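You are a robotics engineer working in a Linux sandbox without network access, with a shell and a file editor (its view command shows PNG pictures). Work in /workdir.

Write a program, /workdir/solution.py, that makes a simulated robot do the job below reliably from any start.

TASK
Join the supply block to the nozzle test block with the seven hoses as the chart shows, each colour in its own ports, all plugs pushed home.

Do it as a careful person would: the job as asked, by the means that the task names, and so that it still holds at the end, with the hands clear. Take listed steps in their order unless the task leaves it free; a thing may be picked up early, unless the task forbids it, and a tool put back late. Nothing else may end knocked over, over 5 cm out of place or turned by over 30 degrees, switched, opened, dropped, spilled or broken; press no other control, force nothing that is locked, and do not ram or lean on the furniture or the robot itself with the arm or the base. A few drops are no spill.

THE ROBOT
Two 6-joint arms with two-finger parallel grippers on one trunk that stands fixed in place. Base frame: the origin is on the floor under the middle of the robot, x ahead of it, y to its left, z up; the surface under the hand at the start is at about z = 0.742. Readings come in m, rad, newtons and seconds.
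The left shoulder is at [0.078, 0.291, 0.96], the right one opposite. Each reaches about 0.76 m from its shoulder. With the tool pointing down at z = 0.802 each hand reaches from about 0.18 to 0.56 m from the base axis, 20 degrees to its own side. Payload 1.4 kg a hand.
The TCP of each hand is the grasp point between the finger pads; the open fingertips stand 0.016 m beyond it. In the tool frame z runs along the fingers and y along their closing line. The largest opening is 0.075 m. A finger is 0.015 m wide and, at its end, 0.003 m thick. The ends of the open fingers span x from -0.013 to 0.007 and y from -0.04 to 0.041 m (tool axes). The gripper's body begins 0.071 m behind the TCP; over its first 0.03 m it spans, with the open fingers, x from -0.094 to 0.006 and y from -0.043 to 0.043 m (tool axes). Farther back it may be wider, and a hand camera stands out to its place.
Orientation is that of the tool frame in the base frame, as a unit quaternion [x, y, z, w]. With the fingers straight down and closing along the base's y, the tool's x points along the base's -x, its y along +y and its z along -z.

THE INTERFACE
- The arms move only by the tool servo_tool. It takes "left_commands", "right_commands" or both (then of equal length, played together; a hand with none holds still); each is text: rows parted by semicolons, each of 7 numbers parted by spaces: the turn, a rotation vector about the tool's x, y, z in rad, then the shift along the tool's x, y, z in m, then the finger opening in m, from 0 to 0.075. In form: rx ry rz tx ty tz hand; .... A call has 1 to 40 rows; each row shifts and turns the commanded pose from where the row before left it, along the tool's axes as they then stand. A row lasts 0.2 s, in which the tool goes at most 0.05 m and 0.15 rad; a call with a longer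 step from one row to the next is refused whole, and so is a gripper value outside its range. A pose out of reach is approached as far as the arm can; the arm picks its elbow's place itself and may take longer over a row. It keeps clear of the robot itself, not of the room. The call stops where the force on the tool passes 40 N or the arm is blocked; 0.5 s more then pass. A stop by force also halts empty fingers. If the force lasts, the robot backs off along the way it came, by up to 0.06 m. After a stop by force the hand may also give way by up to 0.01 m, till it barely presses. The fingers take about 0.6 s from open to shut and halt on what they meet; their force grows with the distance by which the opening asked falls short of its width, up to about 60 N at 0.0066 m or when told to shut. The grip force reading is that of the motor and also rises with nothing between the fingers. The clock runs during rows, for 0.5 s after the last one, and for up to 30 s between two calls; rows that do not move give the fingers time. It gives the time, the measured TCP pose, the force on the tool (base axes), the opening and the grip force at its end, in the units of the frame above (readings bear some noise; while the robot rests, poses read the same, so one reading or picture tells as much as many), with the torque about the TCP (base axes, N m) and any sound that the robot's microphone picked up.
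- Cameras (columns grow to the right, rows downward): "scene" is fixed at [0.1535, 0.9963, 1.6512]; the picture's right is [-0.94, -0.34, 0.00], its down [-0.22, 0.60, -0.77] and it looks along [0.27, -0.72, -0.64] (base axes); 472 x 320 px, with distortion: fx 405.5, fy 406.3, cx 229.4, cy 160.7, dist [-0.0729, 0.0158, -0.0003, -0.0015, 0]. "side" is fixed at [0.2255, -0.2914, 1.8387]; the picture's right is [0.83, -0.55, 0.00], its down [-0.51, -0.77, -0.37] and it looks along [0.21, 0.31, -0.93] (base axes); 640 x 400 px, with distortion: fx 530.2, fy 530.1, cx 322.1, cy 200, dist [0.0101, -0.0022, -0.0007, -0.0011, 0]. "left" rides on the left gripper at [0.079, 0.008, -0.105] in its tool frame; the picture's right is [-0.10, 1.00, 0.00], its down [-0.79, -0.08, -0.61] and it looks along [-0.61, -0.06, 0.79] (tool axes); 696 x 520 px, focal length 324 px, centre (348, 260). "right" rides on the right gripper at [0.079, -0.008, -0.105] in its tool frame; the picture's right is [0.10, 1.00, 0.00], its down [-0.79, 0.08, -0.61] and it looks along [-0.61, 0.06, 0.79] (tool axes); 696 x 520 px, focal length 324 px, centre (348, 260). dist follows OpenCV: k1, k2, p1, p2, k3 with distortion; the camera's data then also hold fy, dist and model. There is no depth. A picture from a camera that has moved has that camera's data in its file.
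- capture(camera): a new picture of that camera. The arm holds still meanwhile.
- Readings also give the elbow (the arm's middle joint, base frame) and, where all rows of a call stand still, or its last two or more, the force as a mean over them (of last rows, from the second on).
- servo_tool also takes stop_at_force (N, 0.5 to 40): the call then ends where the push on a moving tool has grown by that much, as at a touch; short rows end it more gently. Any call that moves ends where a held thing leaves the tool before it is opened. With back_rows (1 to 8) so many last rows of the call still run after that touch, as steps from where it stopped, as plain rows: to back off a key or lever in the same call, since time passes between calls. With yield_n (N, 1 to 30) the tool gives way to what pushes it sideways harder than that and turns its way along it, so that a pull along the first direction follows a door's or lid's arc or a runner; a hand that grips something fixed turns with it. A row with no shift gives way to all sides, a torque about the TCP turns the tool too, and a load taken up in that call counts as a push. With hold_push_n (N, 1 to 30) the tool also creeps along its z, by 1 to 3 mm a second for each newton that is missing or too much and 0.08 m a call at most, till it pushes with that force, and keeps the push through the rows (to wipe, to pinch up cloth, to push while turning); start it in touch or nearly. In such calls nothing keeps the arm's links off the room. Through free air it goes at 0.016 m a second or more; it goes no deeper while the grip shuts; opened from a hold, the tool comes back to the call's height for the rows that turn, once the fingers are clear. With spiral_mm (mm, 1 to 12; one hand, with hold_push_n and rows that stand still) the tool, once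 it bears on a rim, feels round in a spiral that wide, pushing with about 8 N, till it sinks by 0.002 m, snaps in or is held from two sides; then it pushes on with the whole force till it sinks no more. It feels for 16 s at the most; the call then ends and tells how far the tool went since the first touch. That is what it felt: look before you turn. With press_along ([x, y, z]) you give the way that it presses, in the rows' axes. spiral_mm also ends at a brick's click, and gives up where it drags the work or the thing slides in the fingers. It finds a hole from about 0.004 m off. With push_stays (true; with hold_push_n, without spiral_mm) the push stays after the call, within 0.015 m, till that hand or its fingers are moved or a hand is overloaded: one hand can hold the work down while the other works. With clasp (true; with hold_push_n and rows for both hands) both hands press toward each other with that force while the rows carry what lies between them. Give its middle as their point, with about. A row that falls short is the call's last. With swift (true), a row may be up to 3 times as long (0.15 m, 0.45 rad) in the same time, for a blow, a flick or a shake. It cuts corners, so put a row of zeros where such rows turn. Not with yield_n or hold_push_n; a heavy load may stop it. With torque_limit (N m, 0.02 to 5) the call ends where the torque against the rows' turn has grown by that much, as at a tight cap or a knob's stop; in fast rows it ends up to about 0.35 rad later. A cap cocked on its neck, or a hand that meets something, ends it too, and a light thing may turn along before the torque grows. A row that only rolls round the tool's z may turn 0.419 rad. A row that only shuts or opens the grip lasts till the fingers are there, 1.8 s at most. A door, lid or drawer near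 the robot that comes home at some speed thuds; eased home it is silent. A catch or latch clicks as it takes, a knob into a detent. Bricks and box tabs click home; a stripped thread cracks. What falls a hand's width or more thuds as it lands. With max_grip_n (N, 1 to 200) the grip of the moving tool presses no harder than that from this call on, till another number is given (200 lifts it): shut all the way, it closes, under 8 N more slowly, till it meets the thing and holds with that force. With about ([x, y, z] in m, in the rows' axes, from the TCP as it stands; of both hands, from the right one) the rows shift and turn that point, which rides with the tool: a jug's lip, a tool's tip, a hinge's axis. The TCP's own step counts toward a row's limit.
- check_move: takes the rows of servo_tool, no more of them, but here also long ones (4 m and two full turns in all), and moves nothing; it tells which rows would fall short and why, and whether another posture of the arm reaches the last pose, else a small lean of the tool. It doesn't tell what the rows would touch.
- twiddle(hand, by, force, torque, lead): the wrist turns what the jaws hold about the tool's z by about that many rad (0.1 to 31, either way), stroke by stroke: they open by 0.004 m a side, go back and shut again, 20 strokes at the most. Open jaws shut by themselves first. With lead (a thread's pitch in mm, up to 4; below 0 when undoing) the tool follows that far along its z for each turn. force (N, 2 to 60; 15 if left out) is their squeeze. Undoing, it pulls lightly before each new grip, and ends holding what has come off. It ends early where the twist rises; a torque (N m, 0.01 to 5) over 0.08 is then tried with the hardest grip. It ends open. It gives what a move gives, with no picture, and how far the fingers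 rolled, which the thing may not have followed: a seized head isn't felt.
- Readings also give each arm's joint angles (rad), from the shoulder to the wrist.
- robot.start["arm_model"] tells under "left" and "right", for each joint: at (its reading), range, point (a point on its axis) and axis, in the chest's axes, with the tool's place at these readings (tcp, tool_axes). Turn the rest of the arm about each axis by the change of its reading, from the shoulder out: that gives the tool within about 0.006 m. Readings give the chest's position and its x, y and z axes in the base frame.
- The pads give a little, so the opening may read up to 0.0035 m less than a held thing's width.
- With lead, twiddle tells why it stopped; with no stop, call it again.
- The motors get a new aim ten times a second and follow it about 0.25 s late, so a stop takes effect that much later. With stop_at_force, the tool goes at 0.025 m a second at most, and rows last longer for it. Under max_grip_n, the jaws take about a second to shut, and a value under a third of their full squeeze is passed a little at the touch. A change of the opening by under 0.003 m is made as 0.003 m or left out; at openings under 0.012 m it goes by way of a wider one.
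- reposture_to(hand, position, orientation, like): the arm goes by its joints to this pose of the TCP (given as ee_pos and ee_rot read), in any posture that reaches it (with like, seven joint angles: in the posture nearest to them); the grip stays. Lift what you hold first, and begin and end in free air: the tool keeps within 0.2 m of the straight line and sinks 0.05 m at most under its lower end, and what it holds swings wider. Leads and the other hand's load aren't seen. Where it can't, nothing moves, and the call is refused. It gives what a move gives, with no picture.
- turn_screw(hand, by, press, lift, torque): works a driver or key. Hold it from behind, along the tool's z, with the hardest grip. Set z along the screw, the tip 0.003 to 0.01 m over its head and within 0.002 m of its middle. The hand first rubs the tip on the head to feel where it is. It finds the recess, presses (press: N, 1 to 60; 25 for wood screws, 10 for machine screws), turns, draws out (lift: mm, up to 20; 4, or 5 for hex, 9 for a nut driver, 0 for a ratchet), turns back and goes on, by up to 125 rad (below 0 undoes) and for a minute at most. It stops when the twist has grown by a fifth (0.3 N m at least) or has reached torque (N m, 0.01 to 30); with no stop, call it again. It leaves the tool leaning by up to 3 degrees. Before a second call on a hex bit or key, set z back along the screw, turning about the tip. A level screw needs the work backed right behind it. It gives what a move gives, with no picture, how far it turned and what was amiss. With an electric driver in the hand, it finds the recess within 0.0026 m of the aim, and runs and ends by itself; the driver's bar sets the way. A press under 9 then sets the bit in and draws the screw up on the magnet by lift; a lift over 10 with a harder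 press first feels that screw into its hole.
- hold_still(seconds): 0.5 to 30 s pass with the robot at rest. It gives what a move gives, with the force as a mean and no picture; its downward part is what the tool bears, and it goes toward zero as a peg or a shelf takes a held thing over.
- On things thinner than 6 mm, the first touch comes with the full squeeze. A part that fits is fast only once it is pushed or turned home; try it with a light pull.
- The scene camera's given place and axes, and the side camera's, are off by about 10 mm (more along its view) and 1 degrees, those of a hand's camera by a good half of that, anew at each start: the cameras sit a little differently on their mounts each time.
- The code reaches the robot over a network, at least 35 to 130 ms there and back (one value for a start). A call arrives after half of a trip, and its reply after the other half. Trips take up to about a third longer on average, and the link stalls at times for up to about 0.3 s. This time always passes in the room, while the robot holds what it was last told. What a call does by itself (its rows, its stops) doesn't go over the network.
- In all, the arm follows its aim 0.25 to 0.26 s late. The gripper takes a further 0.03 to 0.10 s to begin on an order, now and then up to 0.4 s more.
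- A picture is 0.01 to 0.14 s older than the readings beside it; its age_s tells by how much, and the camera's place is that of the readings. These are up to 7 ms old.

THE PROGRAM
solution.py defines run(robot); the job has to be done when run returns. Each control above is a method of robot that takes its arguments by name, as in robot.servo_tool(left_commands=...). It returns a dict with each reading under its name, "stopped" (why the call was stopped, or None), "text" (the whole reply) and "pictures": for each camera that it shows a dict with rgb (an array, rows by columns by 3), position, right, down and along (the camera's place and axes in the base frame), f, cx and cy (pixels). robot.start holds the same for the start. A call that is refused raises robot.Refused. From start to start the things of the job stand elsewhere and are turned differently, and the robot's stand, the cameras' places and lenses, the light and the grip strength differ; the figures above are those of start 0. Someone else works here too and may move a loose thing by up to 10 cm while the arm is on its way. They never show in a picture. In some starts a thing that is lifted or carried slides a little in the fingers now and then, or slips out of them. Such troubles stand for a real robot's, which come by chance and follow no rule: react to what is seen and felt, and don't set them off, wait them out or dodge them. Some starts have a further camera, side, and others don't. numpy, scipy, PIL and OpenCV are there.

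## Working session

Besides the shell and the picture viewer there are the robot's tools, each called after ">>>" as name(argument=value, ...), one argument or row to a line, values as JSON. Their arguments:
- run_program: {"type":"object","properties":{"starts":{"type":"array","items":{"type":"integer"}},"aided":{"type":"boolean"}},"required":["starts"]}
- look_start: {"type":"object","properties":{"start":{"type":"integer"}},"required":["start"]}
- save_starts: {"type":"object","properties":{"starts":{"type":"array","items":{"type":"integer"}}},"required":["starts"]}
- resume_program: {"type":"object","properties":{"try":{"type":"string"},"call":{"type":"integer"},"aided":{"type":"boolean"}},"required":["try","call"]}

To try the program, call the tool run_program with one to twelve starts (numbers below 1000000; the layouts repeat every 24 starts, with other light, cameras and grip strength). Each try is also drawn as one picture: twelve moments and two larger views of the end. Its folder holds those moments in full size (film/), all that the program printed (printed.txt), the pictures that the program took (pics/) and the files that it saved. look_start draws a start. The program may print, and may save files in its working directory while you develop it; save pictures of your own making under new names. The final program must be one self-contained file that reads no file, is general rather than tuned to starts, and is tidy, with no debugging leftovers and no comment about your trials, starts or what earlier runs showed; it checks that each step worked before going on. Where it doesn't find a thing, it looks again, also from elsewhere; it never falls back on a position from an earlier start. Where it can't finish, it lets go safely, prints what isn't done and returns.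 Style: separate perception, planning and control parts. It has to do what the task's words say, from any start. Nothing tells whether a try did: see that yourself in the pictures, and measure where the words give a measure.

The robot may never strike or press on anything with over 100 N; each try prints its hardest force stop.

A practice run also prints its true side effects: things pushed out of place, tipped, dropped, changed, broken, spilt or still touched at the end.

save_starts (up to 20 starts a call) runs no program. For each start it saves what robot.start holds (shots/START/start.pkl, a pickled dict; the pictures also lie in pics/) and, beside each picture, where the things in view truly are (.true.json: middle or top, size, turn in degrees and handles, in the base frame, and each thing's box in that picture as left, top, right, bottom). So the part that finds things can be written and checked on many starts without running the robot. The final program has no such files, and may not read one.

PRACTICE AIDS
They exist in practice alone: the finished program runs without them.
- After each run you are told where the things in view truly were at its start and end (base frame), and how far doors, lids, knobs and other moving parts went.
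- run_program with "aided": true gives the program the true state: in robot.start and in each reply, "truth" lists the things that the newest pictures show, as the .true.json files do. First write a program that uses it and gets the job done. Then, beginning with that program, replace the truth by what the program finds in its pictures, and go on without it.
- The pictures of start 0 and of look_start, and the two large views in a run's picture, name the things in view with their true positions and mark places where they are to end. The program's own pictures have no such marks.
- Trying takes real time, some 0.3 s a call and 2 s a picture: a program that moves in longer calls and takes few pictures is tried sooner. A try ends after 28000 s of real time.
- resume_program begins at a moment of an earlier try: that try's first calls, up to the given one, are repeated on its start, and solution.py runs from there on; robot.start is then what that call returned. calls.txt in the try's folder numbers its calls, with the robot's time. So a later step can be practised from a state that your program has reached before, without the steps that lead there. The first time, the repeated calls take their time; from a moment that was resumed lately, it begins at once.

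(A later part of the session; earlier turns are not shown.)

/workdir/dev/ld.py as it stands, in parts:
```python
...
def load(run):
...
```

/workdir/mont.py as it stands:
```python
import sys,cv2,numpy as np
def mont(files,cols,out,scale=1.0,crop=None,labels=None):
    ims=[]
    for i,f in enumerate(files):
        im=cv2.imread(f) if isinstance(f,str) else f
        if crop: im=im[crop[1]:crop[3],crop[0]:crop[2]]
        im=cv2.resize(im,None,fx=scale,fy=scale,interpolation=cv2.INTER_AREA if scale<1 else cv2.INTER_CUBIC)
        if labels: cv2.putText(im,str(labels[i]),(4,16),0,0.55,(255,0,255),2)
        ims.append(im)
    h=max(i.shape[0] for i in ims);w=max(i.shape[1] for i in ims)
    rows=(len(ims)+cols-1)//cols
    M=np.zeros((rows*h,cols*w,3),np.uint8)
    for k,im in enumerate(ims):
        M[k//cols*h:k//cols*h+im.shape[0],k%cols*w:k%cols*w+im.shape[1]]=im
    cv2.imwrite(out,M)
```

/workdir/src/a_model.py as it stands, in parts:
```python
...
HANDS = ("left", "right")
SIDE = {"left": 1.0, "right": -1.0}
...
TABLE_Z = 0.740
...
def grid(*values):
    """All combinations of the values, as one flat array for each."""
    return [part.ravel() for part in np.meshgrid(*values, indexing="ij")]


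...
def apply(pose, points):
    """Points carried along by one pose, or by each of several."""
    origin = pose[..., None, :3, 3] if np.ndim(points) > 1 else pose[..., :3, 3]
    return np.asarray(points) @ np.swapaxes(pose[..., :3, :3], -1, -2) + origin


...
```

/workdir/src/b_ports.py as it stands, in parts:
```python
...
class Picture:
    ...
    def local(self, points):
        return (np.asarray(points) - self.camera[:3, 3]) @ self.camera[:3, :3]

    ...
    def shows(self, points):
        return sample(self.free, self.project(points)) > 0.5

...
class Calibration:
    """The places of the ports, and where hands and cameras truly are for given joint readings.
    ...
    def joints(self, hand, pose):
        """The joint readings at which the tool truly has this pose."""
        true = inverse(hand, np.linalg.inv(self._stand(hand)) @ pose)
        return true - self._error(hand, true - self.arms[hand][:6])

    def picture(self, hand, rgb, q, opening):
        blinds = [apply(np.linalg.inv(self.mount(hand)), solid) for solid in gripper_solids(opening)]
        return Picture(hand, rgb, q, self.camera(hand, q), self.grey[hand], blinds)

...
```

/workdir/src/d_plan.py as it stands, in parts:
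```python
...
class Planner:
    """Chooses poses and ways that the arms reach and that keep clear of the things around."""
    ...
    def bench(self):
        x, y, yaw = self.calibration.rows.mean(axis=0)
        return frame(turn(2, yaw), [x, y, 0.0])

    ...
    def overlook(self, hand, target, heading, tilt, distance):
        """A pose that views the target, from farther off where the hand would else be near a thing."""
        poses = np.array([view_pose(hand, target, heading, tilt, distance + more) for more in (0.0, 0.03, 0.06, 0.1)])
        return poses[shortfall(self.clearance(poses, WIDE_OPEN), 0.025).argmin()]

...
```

```bash
cd /workdir && cat build.py ed.py dev/wrap.py dev/sm.py dev/lg.sh dev/ev.py dev/fv.py dev/p2.py dev/mock.py | cut -c1-220
```

```text
"""build.py 'extra code' [run label]  -> development solution.py"""
import sys,glob,pickle,base64
s=''.join(open(f).read() for f in sorted(glob.glob('/workdir/src/*.py')))+open('/workdir/dev/wrap.py').read()
s+='\nORDER=lambda job: list(CHART)\n'+(sys.argv[1] if len(sys.argv)>1 else '')+'\n'
if len(sys.argv)>2:
    e=[e for e in pickle.load(open('/workdir/runs/%s/log.pkl'%sys.argv[2],'rb')) if e['kind']=='snap' and (e['label']==sys.argv[3] or str(e['n'])==sys.argv[3])][0]
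    s+='CALL0=%d\nSNAP=%r\n'%(e['n'],base64.b64encode(pickle.dumps(e['state']))); print('resume at',e['n'])
open('/workdir/solution.py','w').write(s); compile(s,'solution.py','exec')
import glob
def _f(k): return glob.glob('/workdir/src/%s_*.py'%k)[0]
def rep(k,a,b,n=1):
    s=open(_f(k)).read(); assert s.count(a)>=1 and (n==0 or s.count(a)==n),(s.count(a),a); open(_f(k),'w').write(s.replace(a,b))
def span(k,a,b,new):
    s=open(_f(k)).read(); i=s.index(a); j=s.index(b,i+1) if b else len(s); open(_f(k),'w').write(s[:i]+new+s[j:])

# ---------------- development wrapper
import pickle as _pickle, contextlib as _ctx, time as _time, traceback as _tb, base64 as _b64, copy as _copy
np.set_printoptions(precision=4, suppress=True, linewidth=170)
LOG=[]; EV=[]
def note(*a): print('[%d t%.0f]'%(PROXY.n,PROXY.t),*a,flush=True)
def keep(p,job):
    p.n=sum(e['kind']=='capture' for e in LOG)-1
    LOG[-1].update(q=p.joints,hand=p.hand,opening=job.arms.width(p.hand),camera=p.camera,qo=job.arms.joints(OTHER[p.hand]),oo=job.arms.width(OTHER[p.hand]),seated=dict(job.seated))
def truth(colour,plug):
    tr=[t for t in (PROXY.truth or []) if t['name']==colour+' hose plug']
    if not tr: return ''
    t=min(tr,key=lambda t:np.linalg.norm(t['centre']-plug.centre))
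    return 'T%s tilt %s d%s'%((np.array(t['centre'])*1000).round().astype(int),t.get('tilt',0),((plug.centre-t['centre'])*1000).round(1))
def _plain(x):
    if isinstance(x,(Plug,Belief)): return {k:_plain(v) for k,v in x.__dict__.items()}
    return x
def seen(kind,colour,plug,pictures,*a,**kw):
    note(kind,colour,'%.2f'%plug.score,*a,truth(colour,plug))
    EV.append(dict(kind=kind,colour=colour,plug=_plain(plug),pics=[p.n for p in pictures],cams=[p.camera for p in pictures],n=PROXY.n,truth=PROXY.truth,**{k:_plain(v) for k,v in kw.items()}))
def snapshot(job,label):
    note('=====',label)
    st=dict(label=label,cal=dict(job.calibration.__dict__),aim=job.arms.aim,opening=job.arms.opening,grips={h:_plain(g) for h,g in job.grips.items()},rest={k:v for k,v in job.__dict__.items() if k not in('arms','calibrat
    LOG.append(dict(kind='snap',n=PROXY.n,label=label,state=_copy.deepcopy(st)))
def restore(job):
    if not globals().get('SNAP'): return False
    st=_pickle.loads(_b64.b64decode(SNAP))
    job.calibration=Calibration.__new__(Calibration); job.calibration.__dict__.update(st['cal'])
    job.arms.aim=st['aim']; job.arms.opening=st['opening']; job.grips={h:Plug(**g) for h,g in st['grips'].items()}; job.__dict__.update(st['rest'])
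    job.planner=Planner(job.calibration,job.seated); job.tried={c:[Grasp(h,Plug(**p),None,None,0,0) for h,p in v] for c,v in st['tried'].items()}
    if st.get('label')=='setback': job.recover()
    return True
class _Proxy:
    def __init__(s,robot): s._r=robot; s.start=robot.start; s.n=globals().get('CALL0',0); s.t=robot.start['t']; s.t0=s.t; s.truth=robot.start.get('truth')
    def __getattr__(s,name):
        def call(**kw):
            if s.t-s.t0>globals().get('TMAX',1e9): raise SystemError('time limit')
            r=getattr(s._r,name)(**kw); s.n+=1; s.t=r.get('t',s.t); s.truth=r.get('truth',s.truth)
            e={k:v for k,v in r.items() if k not in('pictures','text')}
            LOG.append(dict(kind=name,n=s.n,kw=kw,r=e))
            x={k:v for k,v in e.items() if not k.startswith(('left','right','chest','stop')) and k not in('t','truth')}
            if name!='capture' and (x or r['stopped']): note('   !!',r['stopped'] or '',x)
            return r
        return call
_run=run
def run(robot):
    global PROXY
    PROXY=_Proxy(robot); LOG.append(dict(kind='start',n=0,r={k:v for k,v in robot.start.items() if k not in('pictures','text')}))
    t0=_time.time()
    with open('out.txt','w') as f, _ctx.redirect_stdout(f):
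        try: _run(PROXY)
        except Exception: _tb.print_exc(file=f,limit=-3)
        finally:
            print('END t%.0f real %.0f cpu %.0f calls %d'%(PROXY.t,_time.time()-t0,_time.process_time(),PROXY.n)); _pickle.dump(LOG,open('log.pkl','wb')); _pickle.dump(EV,open('ev.pkl','wb'))
"""sm.py pattern : one line per hose"""
import sys,glob,re
short={'no longer':'gone','did not close':'noclose','not found within':'nohose','hanging plug was not':'nohang','lost from':'lost','kept moving':'flees','not seen':'unseen','did not snap':'nosnap','slipped':'slip','out o
for d in sorted(sum((glob.glob('/workdir/runs/'+p) for p in sys.argv[1].split(',')),[])):
    o=d.split('/')[-1]+':'
    for l in open(d+'/out.txt'):
        m=re.match(r'\[(\d+) t(\d+)\] (.*)',l)
        if not m:
            if l.startswith('END') or 'Error' in l or l.startswith('Not'): o+=' | '+l.strip()[:80]
            continue
        n,t,x=m.groups()
        if x.startswith('===== hose'): o+=' | %s@%s '%(x.split()[2],n)
        elif x.startswith('SETBACK'): o+=' <%s@%s> '%(next((v for k,v in short.items() if k in x),x[8:30]),n)
        elif x.startswith('pick'): o+='p'
        elif x.startswith('hanging'): o+='h'
        elif x.startswith('plug in'): o+=x.split()[2][0].upper()
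        elif x.startswith('nudge'): o+='.'
        elif x.startswith('stroke'): o+='!'
        elif x.startswith('unplugged'): o+='U'
        elif x.startswith('tight'): o+='~'
        elif '!!' in x:
            if 'pop' in x: o+=' POP@%s '%n
            if 'thud' in x: o+=' THUD@%s '%n
            if 'stopped' in x: o+='(b)' if 'blocked' in x else '(f)'
    print(o)
#!/bin/bash
# lg.sh run from to [pattern]
awk -v a=$2 -v b=$3 '{n=substr($1,2)+0; if(n>=a&&n<=b)print}' /workdir/runs/${1/_/_start}/out.txt | grep -E "${4:-.}" | sed -E 's/ +/ /g; s/\[ /[/g; s/ t[0-9]+\]/]/' | cut -c1-${5:-140}
"""ev.py pattern kinds [from to] : crops of the logged sightings"""
from ld import *
def events(run):
    L,caps,_=load(run); EV=pickle.load(open('/workdir/runs/%s/ev.pkl'%run,'rb'))
    sn=[e for e in L if e['kind']=='snap']
    if not sn: return
    cal=Calibration.__new__(Calibration); cal.__dict__.update(sn[0]['state']['cal'])
    for v in EV:
        def pics(v=v):
            ps=[]
            for k,c in zip(v['pics'],v['cams']):
                e=caps[k]; p=cal.picture(e['hand'],rgb(e),e['q'],e['opening']); p.camera=c; p.e=e; ps.append(p)
            return ps
        yield v,pics,cal
def runs(pat): return sorted(os.path.basename(d) for p in pat.split(',') for d in glob.glob('/workdir/runs/'+p))
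if __name__=='__main__':
    ims=[]; lo,hi=(map(int,sys.argv[3:5]) if len(sys.argv)>3 else (0,1e9))
    for run in runs(sys.argv[1]):
        for v,pics,cal in events(run):
            if v['kind'] in sys.argv[2] and lo<=v['n']<=hi:
                for p in pics(): ims.append(crop(p,Plug(**v['plug']),'%s %d %s %.2f'%(run[9:],v['n'],v['kind'][:4],v['plug']['score'])))
    print(len(ims)); mont(ims[:70],10,'/workdir/v/a.png')
"""fv.py scale cols run:n,n,... : pictures captured right after these calls"""
from ld import *
ims=[];lab=[]
for a in sys.argv[3:]:
    run,ns=a.split(':'); L,caps,_=load(run.replace('_','_start'))
    for n in ns.split(','):
        for e in caps:
            if e['n']==int(n.rstrip('lr')): ims.append(e['file']); lab.append('%s %s %s'%(run,n,e['hand']))
mont(ims,int(sys.argv[2]),'/workdir/v/a.png',float(sys.argv[1]),labels=lab)
"""re-fit port events offline"""
from ev import *
def port_events(pat):
  for run in runs(pat):
    for v,pics,cal in events(run):
        if v['kind']!='port': continue
        ps=pics(); hand=ps[0].hand
        pose=ps[0].camera@np.linalg.inv(cal.mount(hand))
        fingers=[ps[1].local(apply(pose,s)) for s in gripper_solids(ps[0].e['opening'])[:2]]
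        ps[1].hide(min(fingers,key=lambda c:np.linalg.norm(c[0])))
        b=Belief(**{**v['belief'],'plug':Plug(**v['belief']['plug'])})
        tr=[t for t in (v['truth'] or []) if t['name']==v['colour']+' hose plug']
        t=min(tr,key=lambda t:np.linalg.norm(t['centre']-b.plug.centre)) if tr else {}
        yield run,v,ps,pose,b,t,cal
if __name__=='__main__':
  for run,v,ps,pose,b,t,cal in port_events(sys.argv[1]):
        out=[]
        for s in (0.02,0.06,0.3):
            b.axis_spread=s
            p=fit_plug(ps,v['colour'],Plug(**v['plug']),b,0.0007)
            out.append('%.2f a%.1f lean%s'%(p.score,grip_angle(p.moved(np.linalg.inv(pose))),np.degrees(p.axis[:2]).round(1)))
        print(run[9:],v['n'],v['colour'],ps[0].hand,'T',t.get('tilt',0),' | '.join(out))
"""mock.py starts fail_rate [v] : dry run of the control flow with ideal arms and faked perception"""
import sys,glob,pickle,json,re,time,numpy as np
G={}
for f in sorted(glob.glob('/workdir/src/*.py')): exec(compile(open(f).read(),f,'exec'),G)
globals().update({k:v for k,v in G.items() if not k.startswith('__')})
C=pickle.load(open('/workdir/dev/cal025.pkl','rb')); RATE=float(sys.argv[2]); V=len(sys.argv)>3
class Robot:
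    class Refused(Exception): pass
    def __init__(s):
        s.pose={h:Job.REST[h].copy() for h in HANDS}; s.open={h:.075 for h in HANDS}; s.lost={h:False for h in HANDS}; s.t=0; s.start=s.r()
    def r(s,**kw):
        d=dict(t=s.t,stopped=None); d.update(kw)
        for h in HANDS:
            d[h+'_joint angles']=np.insert(inverse(h,s.pose[h]),2,0); d[h+'_ee_pos']=s.pose[h][:3,3]; d[h+'_ee_rot']=Rotation.from_matrix(s.pose[h][:3,:3]).as_quat()
            d[h+'_grip_width']=s.open[h] or (0 if s.lost[h] else .013); d[h+'_wrist_force']=[0,0,0]
        return d
    def servo_tool(s,**kw):
        for k,t in kw.items():
            if not k.endswith('commands'): continue
            h=k.split('_')[0]; rows=np.array([r.split() for r in t.split(';')],float); assert len(rows)<=40
            for r in rows:
                assert np.linalg.norm(r[:3])<=.15 and np.linalg.norm(r[3:6])<=.05
                s.pose[h]=s.pose[h]@frame(rotation(r[:3]),r[3:6]); s.open[h]=r[6]
                if not joint_room(inverse(h,s.pose[h]))>-.03: note('LIMIT',h,inverse(h,s.pose[h]).round(2))
            s.lost[h]=(s.lost[h] or rng.random()<RATE/6) and not s.open[h]
        s.t+=.2*len(rows)+.6
        if rng.random()<RATE/10: return s.r(stopped='x')
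        return s.r(**({'heard':'snap'} if sys._getframe(2).f_code.co_name in('plug_in','push_home') and len(rows)>=14 and rng.random()>4*RATE else {}))
    def hold_still(s,seconds): s.t+=seconds; return s.r()
    def capture(s,camera): return s.r(pictures={camera:{'rgb':np.zeros((520,696,3),np.uint8)}})
def note(*a):
    t=' '.join(map(str,a))
    m=re.search(r'(watch|best) cost ([\d.]+)',t)
    if V or re.search('tight|gaps|LIMIT',t) or (m and float(m[2])>2): print('t%.0f'%robot.t,LAB[0],t[:120])
LAB=['']
ok=lambda:0.6*(rng.random()>RATE)
def lying(picture,colour,floor):
    y=dict(white=.30,yellow=.26,orange=.21,black=.16,blue=-.16,red=-.2,green=-.25)[colour]
    ps=[Plug(apply(job.planner.bench,[x,y,.747]),np.array([np.sign(x),0,0]),ok()) for x in(-.11,.19)]
    return [p for p in ps if picture.shows(p.centre)]
def locate(pictures,colour,belief,discord):
    p=Plug(belief.plug.centre.copy(),belief.plug.axis,ok())
    if p.tip[2]<BLOCK_TOP:
        ports=job.calibration.ports; p.centre[:2]=ports[np.linalg.norm(ports-p.tip,axis=1).argmin()][:2]-TIP_REACH*p.axis[:2]
    return p
G.update(note=note,seen=lambda*a,**k:0,keep=lambda*a:0,truth=lambda*a:'',snapshot=lambda j,l:LAB.__setitem__(0,l),ORDER=lambda j:list(CHART),
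  lying_plugs=lying,fallen_plugs=lambda*a:[],is_painted=lambda*a:True,plugs_near=lambda p,c,b:[Plug(b.plug.centre,b.plug.axis,ok())],
  fit_plug=lambda p,c,g,*a:Plug(g.centre,g.axis,ok()),locate_plug=locate,anchor=lambda*a:5)
for k,s in enumerate(map(int,sys.argv[1].split(','))):
    rng=np.random.default_rng(s+100*k); robot=Robot(); job=Job(robot); t=time.time()
    cal=job.calibration=Calibration.__new__(Calibration); cal.__dict__.update(C[s]); cal.grey={h:np.ones(3) for h in HANDS}
    job.planner=Planner(cal,job.seated); job.work(); print(s,job.planner.bench[:2,3].round(2),'seated',len(job.seated),'t%.0f'%robot.t,'cpu %.0f'%(time.time()-t))
```

```bash
cd /workdir && ls runs | tail -20 && ls runs/030_start40 && python3 dev/sm.py '030*' | cut -c1-900
```

```text
027_start42
027_start43
027_start44
027_start45
027_start46
027_start47
028_start40
028_start41
028_start42
028_start43
029_start40
029_start41
029_start42
029_start43
029_start44
029_start45
030_start40
030_start41
030_start42
030_start45
calls.txt
ev.pkl
film
film.png
log.pkl
out.txt
pics
printed.txt
solution.py
030_start40: | yellow@54 phL.(b)!R.! | white@98 phL...(b)!R.! | black@150 phL....!R.(f)! | orange@209 phL.!R.! | green@253 phL.!R...! | blue@305 p <noclose@314> p <noclose@330> p <noclose@346> phL.!R..! | red@400 ph <noclose@425> h <noclose@439> hh <nohang@458> h <nohang@464> h <nohang@470>  | END t781 real 1815 cpu 69 calls 472
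030_start41: | yellow@54 phL.!R.! | white@98 phL.(b)!R.! | black@140 p <noclose@149> p <noclose@168> p <noclose@187> p <noclose@206> p(f) <STOP@226>  | orange@229 phL..!R.! | green@278 phL.!R.! | blue@320 phL.!R.! | red@362 ph <lost@385> hh <nohang@403> h <nohang@409> h <nohang@415> h <nohang@421>  | END t702 real 1539 cpu 64 calls 423
030_start42: | yellow@54 phL.!R.! | white@100 phL.(b)!.....(b)!..(b)!..(b)! <nosnap@177> hL....(b)!...(b)!.(b)!..(b)! <nosnap@248> h <lost@259> hL.(b)!R.! | black@292 p <noclose@301> p <noclose@317> phhL.!R.! | orange@378 phL..!.!..!.! <nosnap@440> hL.!R..! | green@481 ph | if s.t-s.t0>globals().get('TMAX',1e9): raise SystemError('time limit') | SystemError: time limit | END t800 real 2009 cpu 76 calls 501
030_start45: | yellow@54 phL.!R.(b)! | white@96 phL.(b)!......(b)!R.(b)! | black@169 phhL.!R.! | orange@223 phL.!..!.!.! <nosnap@275> hL.!R.(f)! | green@311 phL..!R.! | blue@358 phL.!R.! | red@400 ph <noclose@423> h <noclose@435> h <noclose@447> h <noclose@459> h <noclose@475>  | END t768 real 1904 cpu 65 calls 478
```

View /workdir/start0/pics/000_side.png

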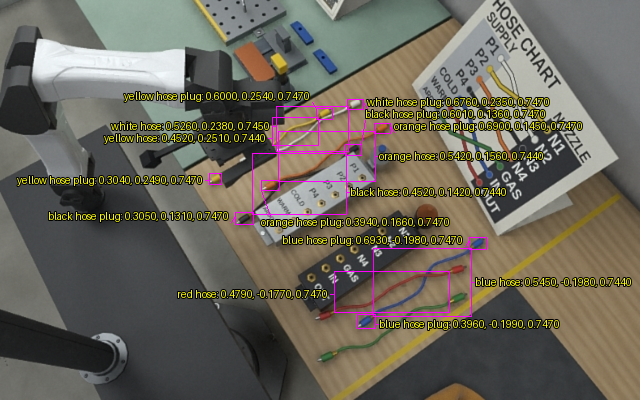

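```bash
cd /workdir/dev && cat ld.py | cut -c1-200; ./lg.sh 030_42 110 180 '.' 170 | head -50
```

```text
import pickle,glob,cv2,numpy as np,json,os,sys
sys.path.insert(0,'/workdir')
np.set_printoptions(precision=4,suppress=True,linewidth=170)
from mont import mont
for _f in sorted(glob.glob('/workdir/src/*.py')): exec(compile(open(_f).read(),_f,'exec'),globals())
def load(run):
    d='/workdir/runs/'+run
    L=pickle.load(open(d+'/log.pkl','rb'))
    caps=[e for e in L if e['kind']=='capture']
    fs=[f for f in sorted(glob.glob(d+'/pics/*.png'),key=lambda f:int(os.path.basename(f).split('_')[0])) if not os.path.basename(f).startswith('000')]
    fs=fs[len(fs)-len(caps):]
    for e,f in zip(caps,fs): e['file']=f
    cal=None
    for e in L:
        if e['kind']=='cal':
            cal=Calibration.__new__(Calibration); cal.__dict__.update(e['state'])
    return L,caps,cal
def rgb(e): return np.ascontiguousarray(cv2.imread(e['file'])[...,::-1])
def crop(p,x,label='',size=150,span=.032):
    c=p.local(x.centre); a=x.axis@p.camera[:3,:3]; n=unit(np.cross(a,c)); w=np.cross(n,a); w*=-np.sign((w@c)*(a@c))
    uv=pixels(c+OUTLINE@np.array([a,n,w])); m=pixels(c); r=span*FOCAL/c[2]; k=size/(2*r)
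    M=np.array([[k,0,size/2-k*m[0]],[0,k,size/2-k*m[1]]])
    im=cv2.warpAffine(np.ascontiguousarray(p.rgb[...,::-1]),M,(size,size),flags=cv2.INTER_CUBIC)
    for u in (uv-m)*k+size/2: cv2.circle(im,tuple((u*8).astype(int).tolist()),5,(255,0,255),-1,cv2.LINE_AA,3)
    cv2.putText(im,label,(2,12),0,.42,(0,255,255),1); return im
[115] hanging white 0.50 off [-6.7 1. -2.8] [0.04 -0.18 -0.98] T[383 -13 962] tilt 9 d[-19.7 -6. -1.8]
[117] near white 0.53 angle 54 short -0.2 [-0.9 -0.6 -0.9] [0.05 -0.18 -0.98] T[383 -13 962] tilt 9 d[-18.8 -4.9 0. ]
[120] held white 0.39 w 0.0124 angle 55 [3.7 0. 11.9] T[383 -13 961] tilt 10 d[-18.6 -5.7 -1.1]
[120] ===== held white
[120] watch cost 1.06 -0.06 -0.09 0.08 50.0 45
[120] plug in left heading -87.5
[123] port white 0.24 marks [9, 6] tip [-0.6 1.1 16. ] lean [-0.3 -0.3] grip 55.1 [-3.8 -0.5 18. ] T[567 15 813] tilt 4 d[-17.8 -13.3 -2. ]
[123] nudge [0. 0. 0.] aim 55.2 0
[127] port white 0.29 marks [8, 6] tip [0.7 -0.5 0.1] lean [0.6 0.2] grip 55.2 [-4.4 -0.1 16.6] T[568 13 796] tilt 4 d[-17.9 -13. -0.9]
[128] !! stopped in row 9 (left hand): the arm was blocked; the commanded pose is now the measured one {}
[128] stroke [-5.3 2.2 1.8] T[574 6 809] tilt 4 d[-23.9 -6. -13.9]
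[129] nudge [-0.3 0.2 0. ] aim 55.8 0
[133] port white 0.29 marks [5, 6] tip [-0.7 5.4 0.6] lean [0.1 0.2] grip 55.2 [-4.6 -0. 16.9] T[567 19 796] tilt 4 d[-18.1 -13.2 -0.4]
[134] nudge [0.1 -3. 0. ] aim 55.9 0
[138] port white 0.22 marks [4, 6] tip [-4.7 5.9 -2.2] lean [-2.6 -1. ] grip 54.2 [-4.4 0.1 16.6] T[564 22 796] tilt 5 d[-18.1 -15.2 -3.2]
[139] nudge [3. -6.6 0. ] aim 55.3 0
[143] port white 0.25 marks [5, 6] tip [-2.3 4.8 0.9] lean [-0.5 1.4] grip 54.6 [-4.4 0. 16.5] T[566 20 796] tilt 6 d[-18.5 -15.2 -0.1]
[144] nudge [4.4 -9.5 0. ] aim 56.2 0
[148] port white 0.27 marks [4, 6] tip [-2.1 -0.4 1.1] lean [-0. -0.3] grip 54.0 [-4.4 0. 16.3] T[566 15 796] tilt 5 d[-18.5 -14.8 0.1]
[149] nudge [5.6 -9.2 0. ] aim 56.0 0
[153] port white 0.24 marks [4, 6] tip [-0.4 1.2 -2.3] lean [-0.8 -0.3] grip 54.6 [-4.4 0. 16.3] T[567 16 796] tilt 5 d[-17.5 -14.2 -3.4]
[154] !! stopped in row 7 (left hand): the arm was blocked; the commanded pose is now the measured one {}
[154] stroke [-7. 2.9 4. ] T[574 9 809] tilt 4 d[-24.5 -7.2 -16.4]
[155] nudge [5.7 -9.6 0. ] aim 54.5 4
[159] port white 0.25 marks [1, 6] tip [0.7 -1.5 0.2] lean [0.1 -2. ] grip 55.5 [-3. 0. 16.5] T[569 14 796] tilt 2 d[-18.7 -14.2 -0.8]
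[160] nudge [5.3 -8.7 0. ] aim 55.9 4
[164] port white 0.21 marks [0, 6] tip [-1.4 1.6 -5.9] lean [0.2 -2.4] grip 56.4 [-2.6 -0.1 14.7] T[568 15 796] tilt 0 d[-19.9 -12. -6.9]
[165] !! stopped in row 8 (left hand): the arm was blocked; the commanded pose is now the measured one {}
[165] stroke [-6.1 1.2 3.6] T[571 10 801] tilt 4 d[-22.9 -7. -11.9]
[166] nudge [5.8 -9.2 0. ] aim 54.5 -4
[170] port white 0.22 marks [7, 6] tip [1.8 2.4 -0.5] lean [-2. 6.4] grip 55.6 [-3.9 -0.1 15.3] T[570 12 796] tilt 11 d[-17.8 -11.4 -1.7]
[171] nudge [4.7 -10.6 0. ] aim 56.3 -4
[175] port white 0.24 marks [5, 5] tip [0.5 -0.6 0.9] lean [-0.1 5.4] grip 55.4 [-3.5 -0. 14.7] T[569 11 796] tilt 10 d[-18.8 -13.1 -0.1]
[176] !! stopped in row 8 (left hand): the arm was blocked; the commanded pose is now the measured one {}
[176] stroke [-7.4 3.3 2.1] T[575 4 808] tilt 7 d[-24.8 -6.1 -12.1]
[177] SETBACK the plug did not snap in
[177] ===== setback
```

```bash
cd /workdir/dev && export OMP_NUM_THREADS=1 && python3 fv.py 0.75 2 030_42:122,123,126,127,132,133
```

```text
(no output)
```

View /workdir/v/a.png

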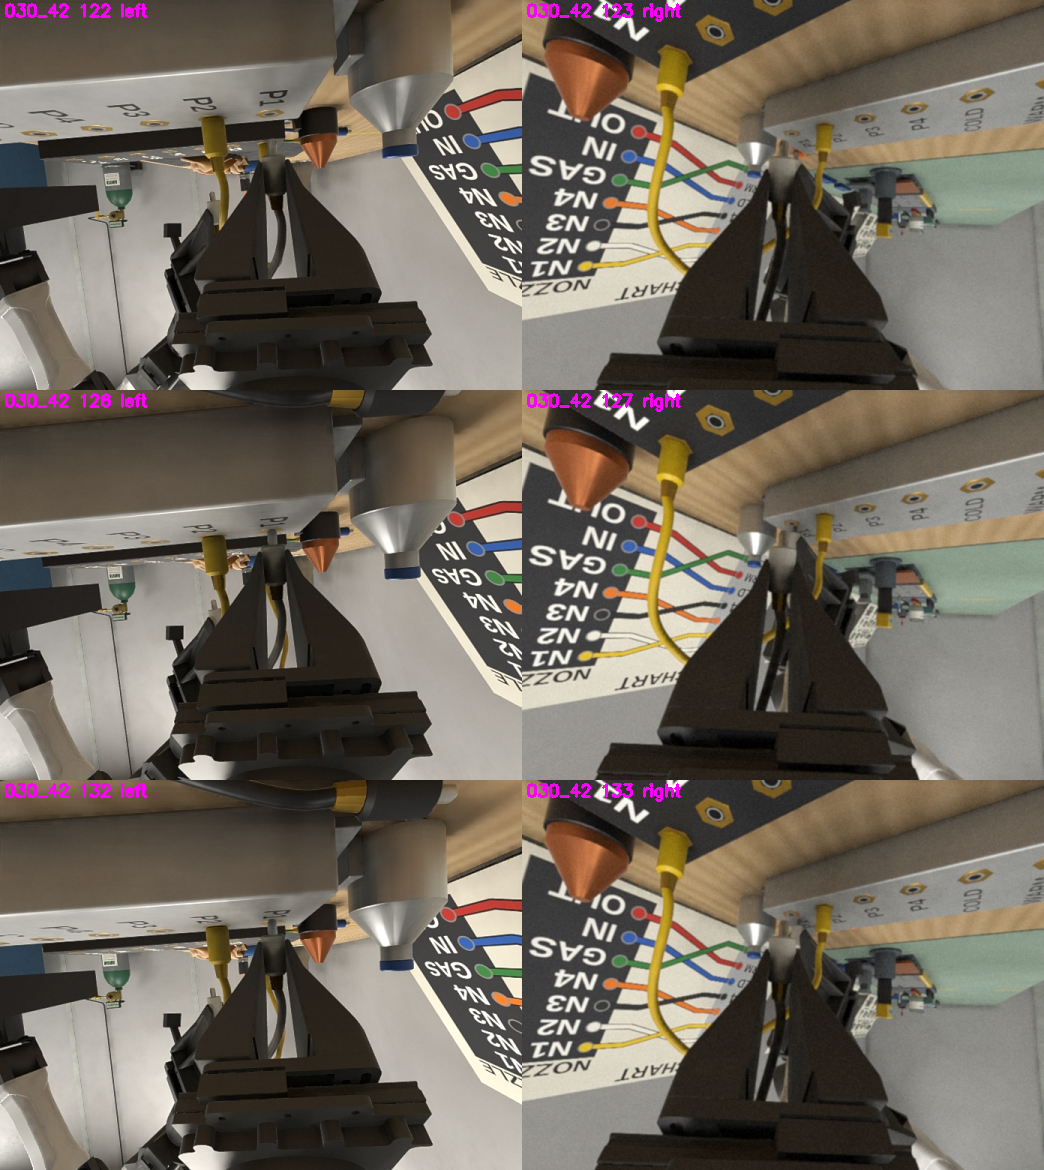

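```bash
cd /workdir/dev && export OMP_NUM_THREADS=1 && grep -l "left the tool" ../runs/*/out.txt | head; grep -c thud ../runs/02[6-9]*/out.txt ../runs/030*/out.txt | grep -v ":0" | head; ls ../shots | wc -l; python3 - <<'E'
import json,glob
for s in (0,):
  for f in sorted(glob.glob('/workdir/shots/%d/pics/*.true.json'%s))[:4]:
    t=json.load(open(f)); t=t if isinstance(t,list) else t.get('things',t)
    print(f,[x['name'] for x in t])
print(str(t[0])[:400])
E
cat ../runs/030_start40/printed.txt | head -20 | cut -c1-300
```

```text
../runs/030_start41/out.txt
24
/workdir/shots/0/pics/000_left.true.json ['white hose', 'white hose plug', 'white hose plug', 'yellow hose', 'yellow hose plug', 'yellow hose plug', 'orange hose', 'orange hose plug', 'orange hose plug', 'black hose', 'black hose plug', 'black hose plug', 'blue hose', 'blue hose plug', 'blue hose plug', 'red hose']
/workdir/shots/0/pics/000_right.true.json ['white hose', 'white hose plug', 'white hose plug', 'yellow hose', 'yellow hose plug', 'yellow hose plug', 'orange hose', 'orange hose plug', 'orange hose plug', 'black hose', 'black hose plug', 'black hose plug', 'blue hose', 'blue hose plug', 'blue hose plug', 'red hose']
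/workdir/shots/0/pics/000_scene.true.json ['white hose', 'white hose plug', 'white hose plug', 'yellow hose', 'yellow hose plug', 'yellow hose plug', 'orange hose', 'orange hose plug', 'orange hose plug', 'black hose', 'black hose plug', 'black hose plug', 'blue hose', 'blue hose plug', 'blue hose plug', 'red hose']
/workdir/shots/0/pics/000_side.true.json ['white hose', 'white hose plug', 'white hose plug', 'yellow hose', 'yellow hose plug', 'yellow hose plug', 'orange hose', 'orange hose plug', 'orange hose plug', 'black hose', 'black hose plug', 'black hose plug', 'blue hose', 'blue hose plug', 'blue hose plug', 'red hose']
{'name': 'white hose', 'centre': [0.526, 0.238, 0.745], 'corners': [[0.4, 0.252, 0.748], [0.655, 0.236, 0.747], [0.655, 0.236, 0.747], [0.4, 0.252, 0.748]], 'top_z': 0.748, 'box': [276, 106, 348, 151]}
```

View /workdir/runs/030_start45/film.png

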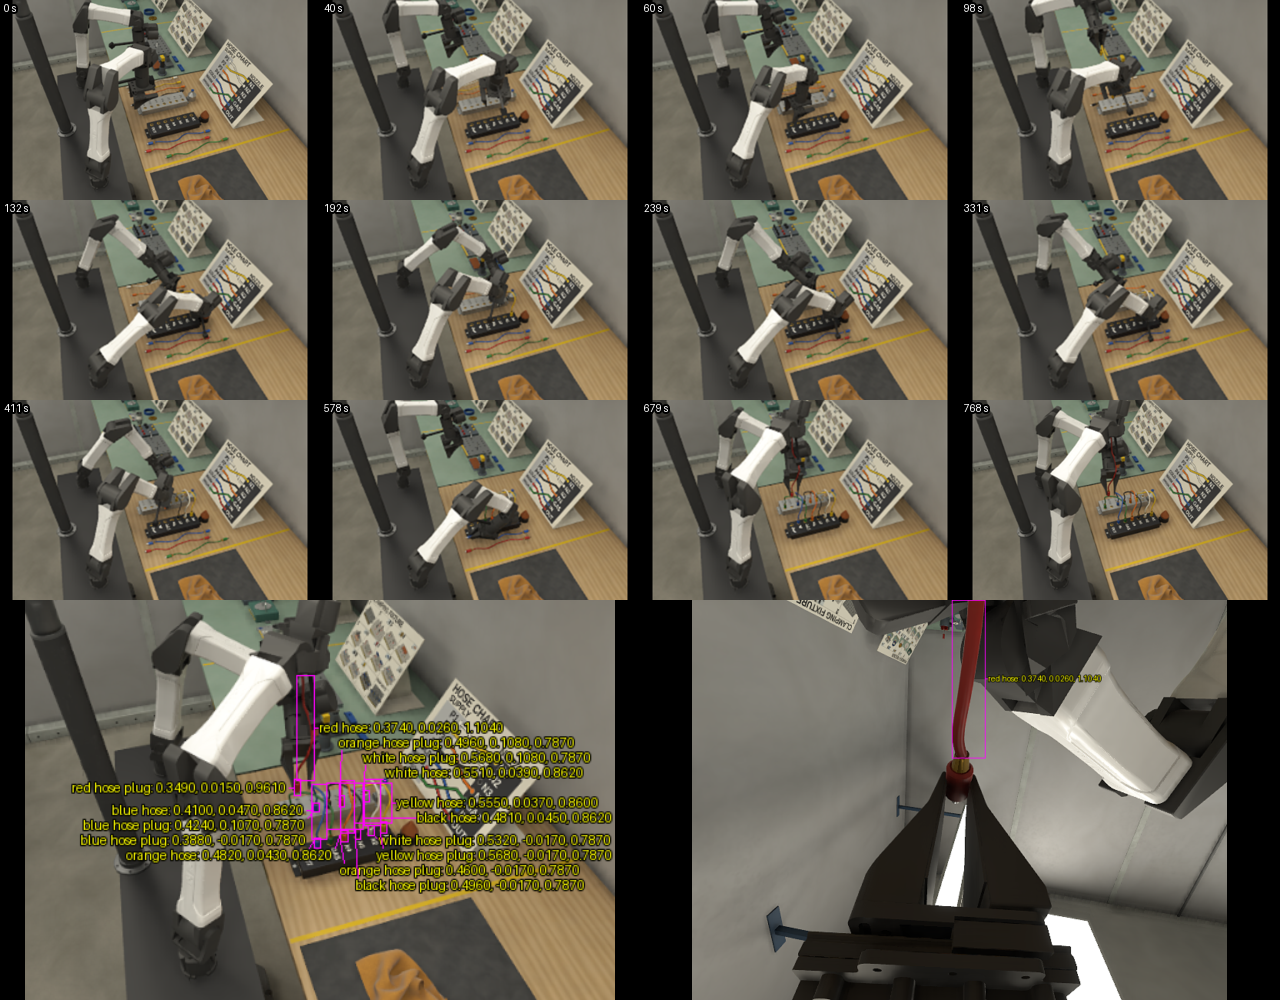

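```bash
cd /workdir/dev && export OMP_NUM_THREADS=1 && cat > cov.py <<'E'
from ld import *
note=lambda*a:0
C=pickle.load(open('cal025.pkl','rb'))
def foot(s,hand,view,dist=.31):
    cal=Calibration.__new__(Calibration); cal.__dict__.update(C[s]); pl=Planner(cal,{})
    x,y,h,t=view; pose=pl.overlook(hand,apply(pl.bench,[x,SIDE[hand]*y,TABLE_Z]),h,t,dist)
    q=cal.joints(hand,pose); p=cal.picture(hand,np.zeros((520,696,3)),q,.075)
    out=[]
    for yy in (.14,.2,.26,.32):
        xs=np.arange(-.3,.4,.005); P=apply(pl.bench,np.column_stack([xs,0*xs+SIDE[hand]*yy,0*xs+.747])); ok=p.shows(P)
        i=np.flatnonzero(np.diff(np.r_[0,ok,0])); out.append(' '.join('%.2f'%xs[min(k,len(xs)-1)] for k in i[:2]))
    return pl.bench[:2,3].round(2),out
for v,d in (((-.11,.2,0,-10),.31),((-.14,.2,0,-16),.33),((-.13,.22,0,-20),.33)):
  print(v,d)
  for s in (24,26,29,35):
    for hand in HANDS: print('  ',s,hand,*foot(s,hand,v,d))
E
python3 cov.py
```

```text
(-0.11, 0.2, 0, -10) 0.31Traceback (most recent call last):
  File "/workdir/dev/cov.py", line 16, in <module>
    for hand in HANDS: print('  ',s,hand,*foot(s,hand,v,d))
                                          ~~~~^^^^^^^^^^^^
  File "/workdir/dev/cov.py", line 7, in foot
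    q=cal.joints(hand,pose); p=cal.picture(hand,np.zeros((520,696,3)),q,.075)
                               ~~~~~~~~~~~^^^^^^^^^^^^^^^^^^^^^^^^^^^^^^^^^^^
  File "/workdir/src/b_ports.py", line 266, in picture
    return Picture(hand, rgb, q, self.camera(hand, q), self.grey[hand], blinds)
                                                       ^^^^^^^^^
AttributeError: 'Calibration' object has no attribute 'grey'
```

```bash
cd /workdir/dev && export OMP_NUM_THREADS=1 && sed -i 's/pl=Planner(cal,{})/cal.grey=dict(left=1,right=1); pl=Planner(cal,{})/' cov.py && python3 cov.py; python3 fv.py 0.5 3 030_40:403,404,405,406 030_41:365,366,367 030_45:403,404,405,57,58
```

```text
(-0.11, 0.2, 0, -10) 0.31
   24 left [ 0.46 -0.  ] ['-0.20 0.28', '-0.20 0.28', '-0.19 0.28', '-0.19 0.02']
   24 right [ 0.46 -0.  ] ['-0.20 0.31', '-0.20 0.31', '-0.19 0.31', '-0.19 0.03']
   26 left [ 0.36 -0.16] ['-0.18 0.31', '-0.18 0.31', '-0.17 0.31', '-0.17 0.05']
   26 right [ 0.36 -0.16] ['-0.20 0.21', '-0.20 0.21', '-0.19 0.21', '-0.19 0.02']
   29 left [ 0.46 -0.06] ['-0.21 0.29', '-0.20 0.30', '-0.20 0.30', '-0.19 -0.00']
   29 right [ 0.46 -0.06] ['-0.18 0.27', '-0.18 0.27', '-0.17 0.27', '-0.17 0.04']
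   35 left [0.34 0.04] ['-0.19 0.22', '-0.19 0.21', '-0.18 0.21', '-0.18 0.00']
   35 right [0.34 0.04] ['-0.21 0.27', '-0.20 0.27', '-0.19 0.27', '-0.19 0.02']
(-0.14, 0.2, 0, -16) 0.33
   24 left [ 0.46 -0.  ] ['-0.24 0.27', '-0.23 0.27', '-0.22 0.27', '-0.22 -0.00']
   24 right [ 0.46 -0.  ] ['-0.23 0.31', '-0.23 0.31', '-0.22 0.31', '-0.22 0.00']
   26 left [ 0.36 -0.16] ['-0.21 0.31', '-0.21 0.31', '-0.20 0.31', '-0.20 0.02']
   26 right [ 0.36 -0.16] ['-0.19 0.28', '-0.19 0.28', '-0.18 0.28', '-0.18 0.04']
   29 left [ 0.46 -0.06] ['-0.18 0.40', '-0.17 0.40', '-0.16 0.40', '-0.16 0.06']
   29 right [ 0.46 -0.06] ['-0.21 0.26', '-0.21 0.26', '-0.20 0.26', '-0.20 0.01']
   35 left [0.34 0.04] ['-0.19 0.29', '-0.18 0.29', '-0.17 0.29', '-0.17 0.02']
   35 right [0.34 0.04] ['-0.20 0.36', '-0.19 0.36', '-0.18 0.36', '-0.18 0.04']
(-0.13, 0.22, 0, -20) 0.33
   24 left [ 0.46 -0.  ] ['-0.19 0.34', '-0.18 0.34', '-0.17 0.34', '-0.17 0.03']
   24 right [ 0.46 -0.  ] ['-0.19 0.38', '-0.18 0.38', '-0.17 0.38', '-0.17 0.03']
   26 left [ 0.36 -0.16] ['-0.16 0.37', '-0.16 0.38', '-0.15 0.37', '-0.15 0.05']
   26 right [ 0.36 -0.16] ['-0.21 0.23', '-0.20 0.23', '-0.19 0.23', '-0.19 0.00']
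   29 left [ 0.46 -0.06] ['-0.21 0.34', '-0.20 0.34', '-0.20 0.34', '-0.19 0.00']
   29 right [ 0.46 -0.06] ['-0.18 0.31', '-0.18 0.31', '-0.17 0.31', '-0.17 0.02']
   35 left [0.34 0.04] ['-0.18 0.26', '-0.17 0.26', '-0.17 0.26', '-0.16 0.01']
   35 right [0.34 0.04] ['-0.19 0.32', '-0.18 0.32', '-0.18 0.32', '-0.17 0.02']
```

View /workdir/v/a.png

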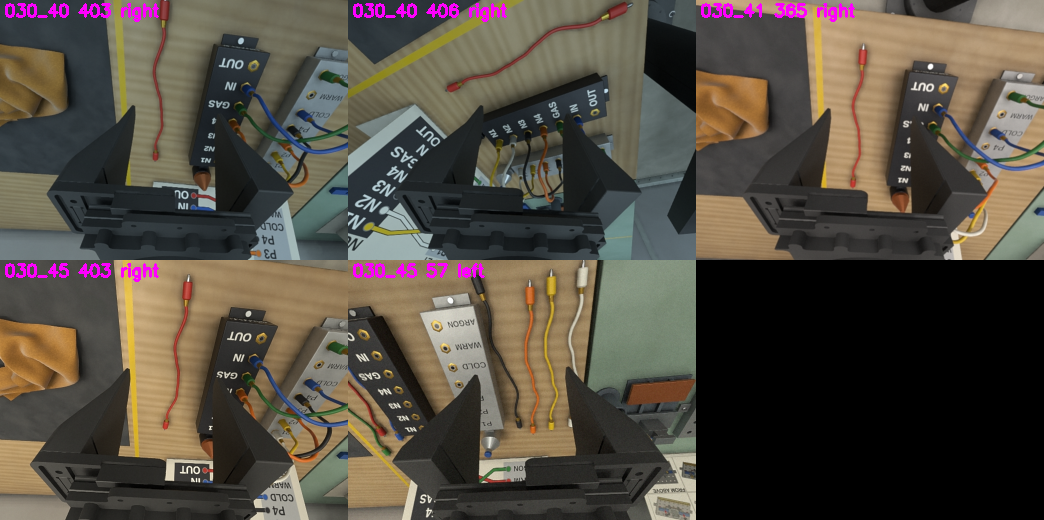

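```bash
cd /workdir/dev && export OMP_NUM_THREADS=1 && cat > cov.py <<'E'
from ld import *
note=lambda*a:0
C=pickle.load(open('cal025.pkl','rb'))
def cover(s,hand,view,dist,box):
    cal=Calibration.__new__(Calibration); cal.__dict__.update(C[s]); cal.grey=dict(left=1,right=1); pl=Planner(cal,{})
    x,y,h,t=view; pose=pl.overlook(hand,apply(pl.bench,[x,SIDE[hand]*y,TABLE_Z]),h,t,dist)
    q=cal.joints(hand,pose); p=cal.picture(hand,np.zeros((520,696,3)),q,.075)
    P=apply(pl.bench,np.column_stack(grid(np.arange(*box[0],.01),SIDE[hand]*np.arange(*box[1],.01),[.747]))); P=P[P[:,0]>.2]
    return p.shows(P).mean(),np.linalg.norm(p.local(P),axis=1).mean()
R=[]
for x,y,h,t,d in product((-.12,-.08),(.22,.24),(-90,-70,-50,-30),(0,10,20),(.31,.34)):
    r=np.array([cover(s,hand,(x,y,h,t),d,((-.2,.03),(.14,.33 if hand=='left' else .29))) for s in (24,26,29,35,31) for hand in HANDS])
    R.append((round(r[:,0].mean(),3),round(r[:,0].min(),2),round(r[:,1].mean(),3),x,y,h,t,d))
for r in sorted(R)[::-1][:14]: print(*r)
E
python3 cov.py
```

```text
Traceback (most recent call last):
  File "/workdir/dev/cov.py", line 12, in <module>
    r=np.array([cover(s,hand,(x,y,h,t),d,((-.2,.03),(.14,.33 if hand=='left' else .29))) for s in (24,26,29,35,31) for hand in HANDS])
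                ~~~~~^^^^^^^^^^^^^^^^^^^^^^^^^^^^^^^^^^^^^^^^^^^^^^^^^^^^^^^^^^^^^^^^^^^
  File "/workdir/dev/cov.py", line 5, in cover
    cal=Calibration.__new__(Calibration); cal.__dict__.update(C[s]); cal.grey=dict(left=1,right=1); pl=Planner(cal,{})
                                                              ~^^^
KeyError: 31
```

```bash
cd /workdir/dev && export OMP_NUM_THREADS=1 && sed -i 's/35,31)/35)/' cov.py && python3 cov.py
```

```text
1.0 1.0 0.371 -0.12 0.24 -30 20 0.34
0.999 1.0 0.367 -0.12 0.24 -50 20 0.34
0.999 1.0 0.353 -0.08 0.24 -70 10 0.34
0.998 1.0 0.35 -0.08 0.24 -70 0 0.34
0.998 0.99 0.366 -0.12 0.22 -30 20 0.34
0.997 0.99 0.367 -0.12 0.24 -30 10 0.34
0.997 0.99 0.351 -0.12 0.24 -90 0 0.34
0.996 0.99 0.349 -0.08 0.24 -90 0 0.34
0.996 0.99 0.344 -0.12 0.24 -30 20 0.31
0.996 0.99 0.323 -0.08 0.24 -70 20 0.31
0.996 0.98 0.359 -0.12 0.22 -50 20 0.34
0.995 0.99 0.364 -0.12 0.24 -50 10 0.34
0.995 0.99 0.342 -0.12 0.24 -50 20 0.31
0.995 0.99 0.324 -0.08 0.24 -70 10 0.31
```

```bash
cd /workdir/dev && export OMP_NUM_THREADS=1 && ./lg.sh 030_41 362 400 '.' 150; ./lg.sh 030_42 248 270 '.' 150; python3 fv.py 0.5 3 030_41:382,383,385 030_42:256,257,259
```

```text
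[362] ===== hose red
[365] lying red 0.51 [0.564 -0.314 0.746] 
[365] best cost 5.86 right
[368] lying red 0.62 [0.566 -0.314 0.746] 
[368] best cost 4.37 right
[371] lying red 0.64 [0.564 -0.312 0.746] 
[371] best cost 3.77 right
[373] close red 0.62 
[375] pick right angle -70 open 0.028 cost 3.50 [5.3 1.3 13.4] roll -0.28
[377] held red 0.49 w 0.0121 angle -70 [6.9 0.1 13.3] 
[383] hanging red 0.43 off [-2.6 -12.4 -12.8] [-0.27 0.16 -0.95] 
[385] SETBACK the hanging plug was lost from sight
[385] ===== setback
[391] hanging red 0.46 off [-5.6 -5.7 -5.5] [0.16 -0.12 -0.98] 
[393] near red 0.76 angle 54 short -1.0 [-1.7 -1.9 -2.4] [-0.01 -0.09 -1. ] 
[396] held red 0.58 w 0.0123 angle 54 [3.1 -0.1 13. ] 
[248] SETBACK the plug did not snap in
[248] ===== setback
[257] hanging white 0.48 off [-2.1 -32.4 21.6] [0.01 -0.36 -0.93] T[385 -9 986] tilt 20 d[-17.1 -3.4 -1.4]
[259] SETBACK the hanging plug was lost from sight
[259] ===== setback
[265] hanging white 0.49 off [-2. -30.6 25.5] [0.01 -0.36 -0.93] T[386 -8 989] tilt 20 d[-18. -2.6 -0.5]
[267] near white 0.50 angle 54 short -2.0 [1.7 -1.1 -1.3] [0.01 -0.37 -0.93] T[386 -7 989] tilt 20 d[-18. -1.8 -1. ]
[270] held white 0.34 w 0.0124 angle 53 [1.8 -0.3 11.5] T[387 -7 989] tilt 20 d[-19. -3.8 -0.7]
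[270] ===== held white
[270] watch cost 1.06 -0.06 -0.09 0.08 50.0 45
[270] plug in left heading -87.5
```

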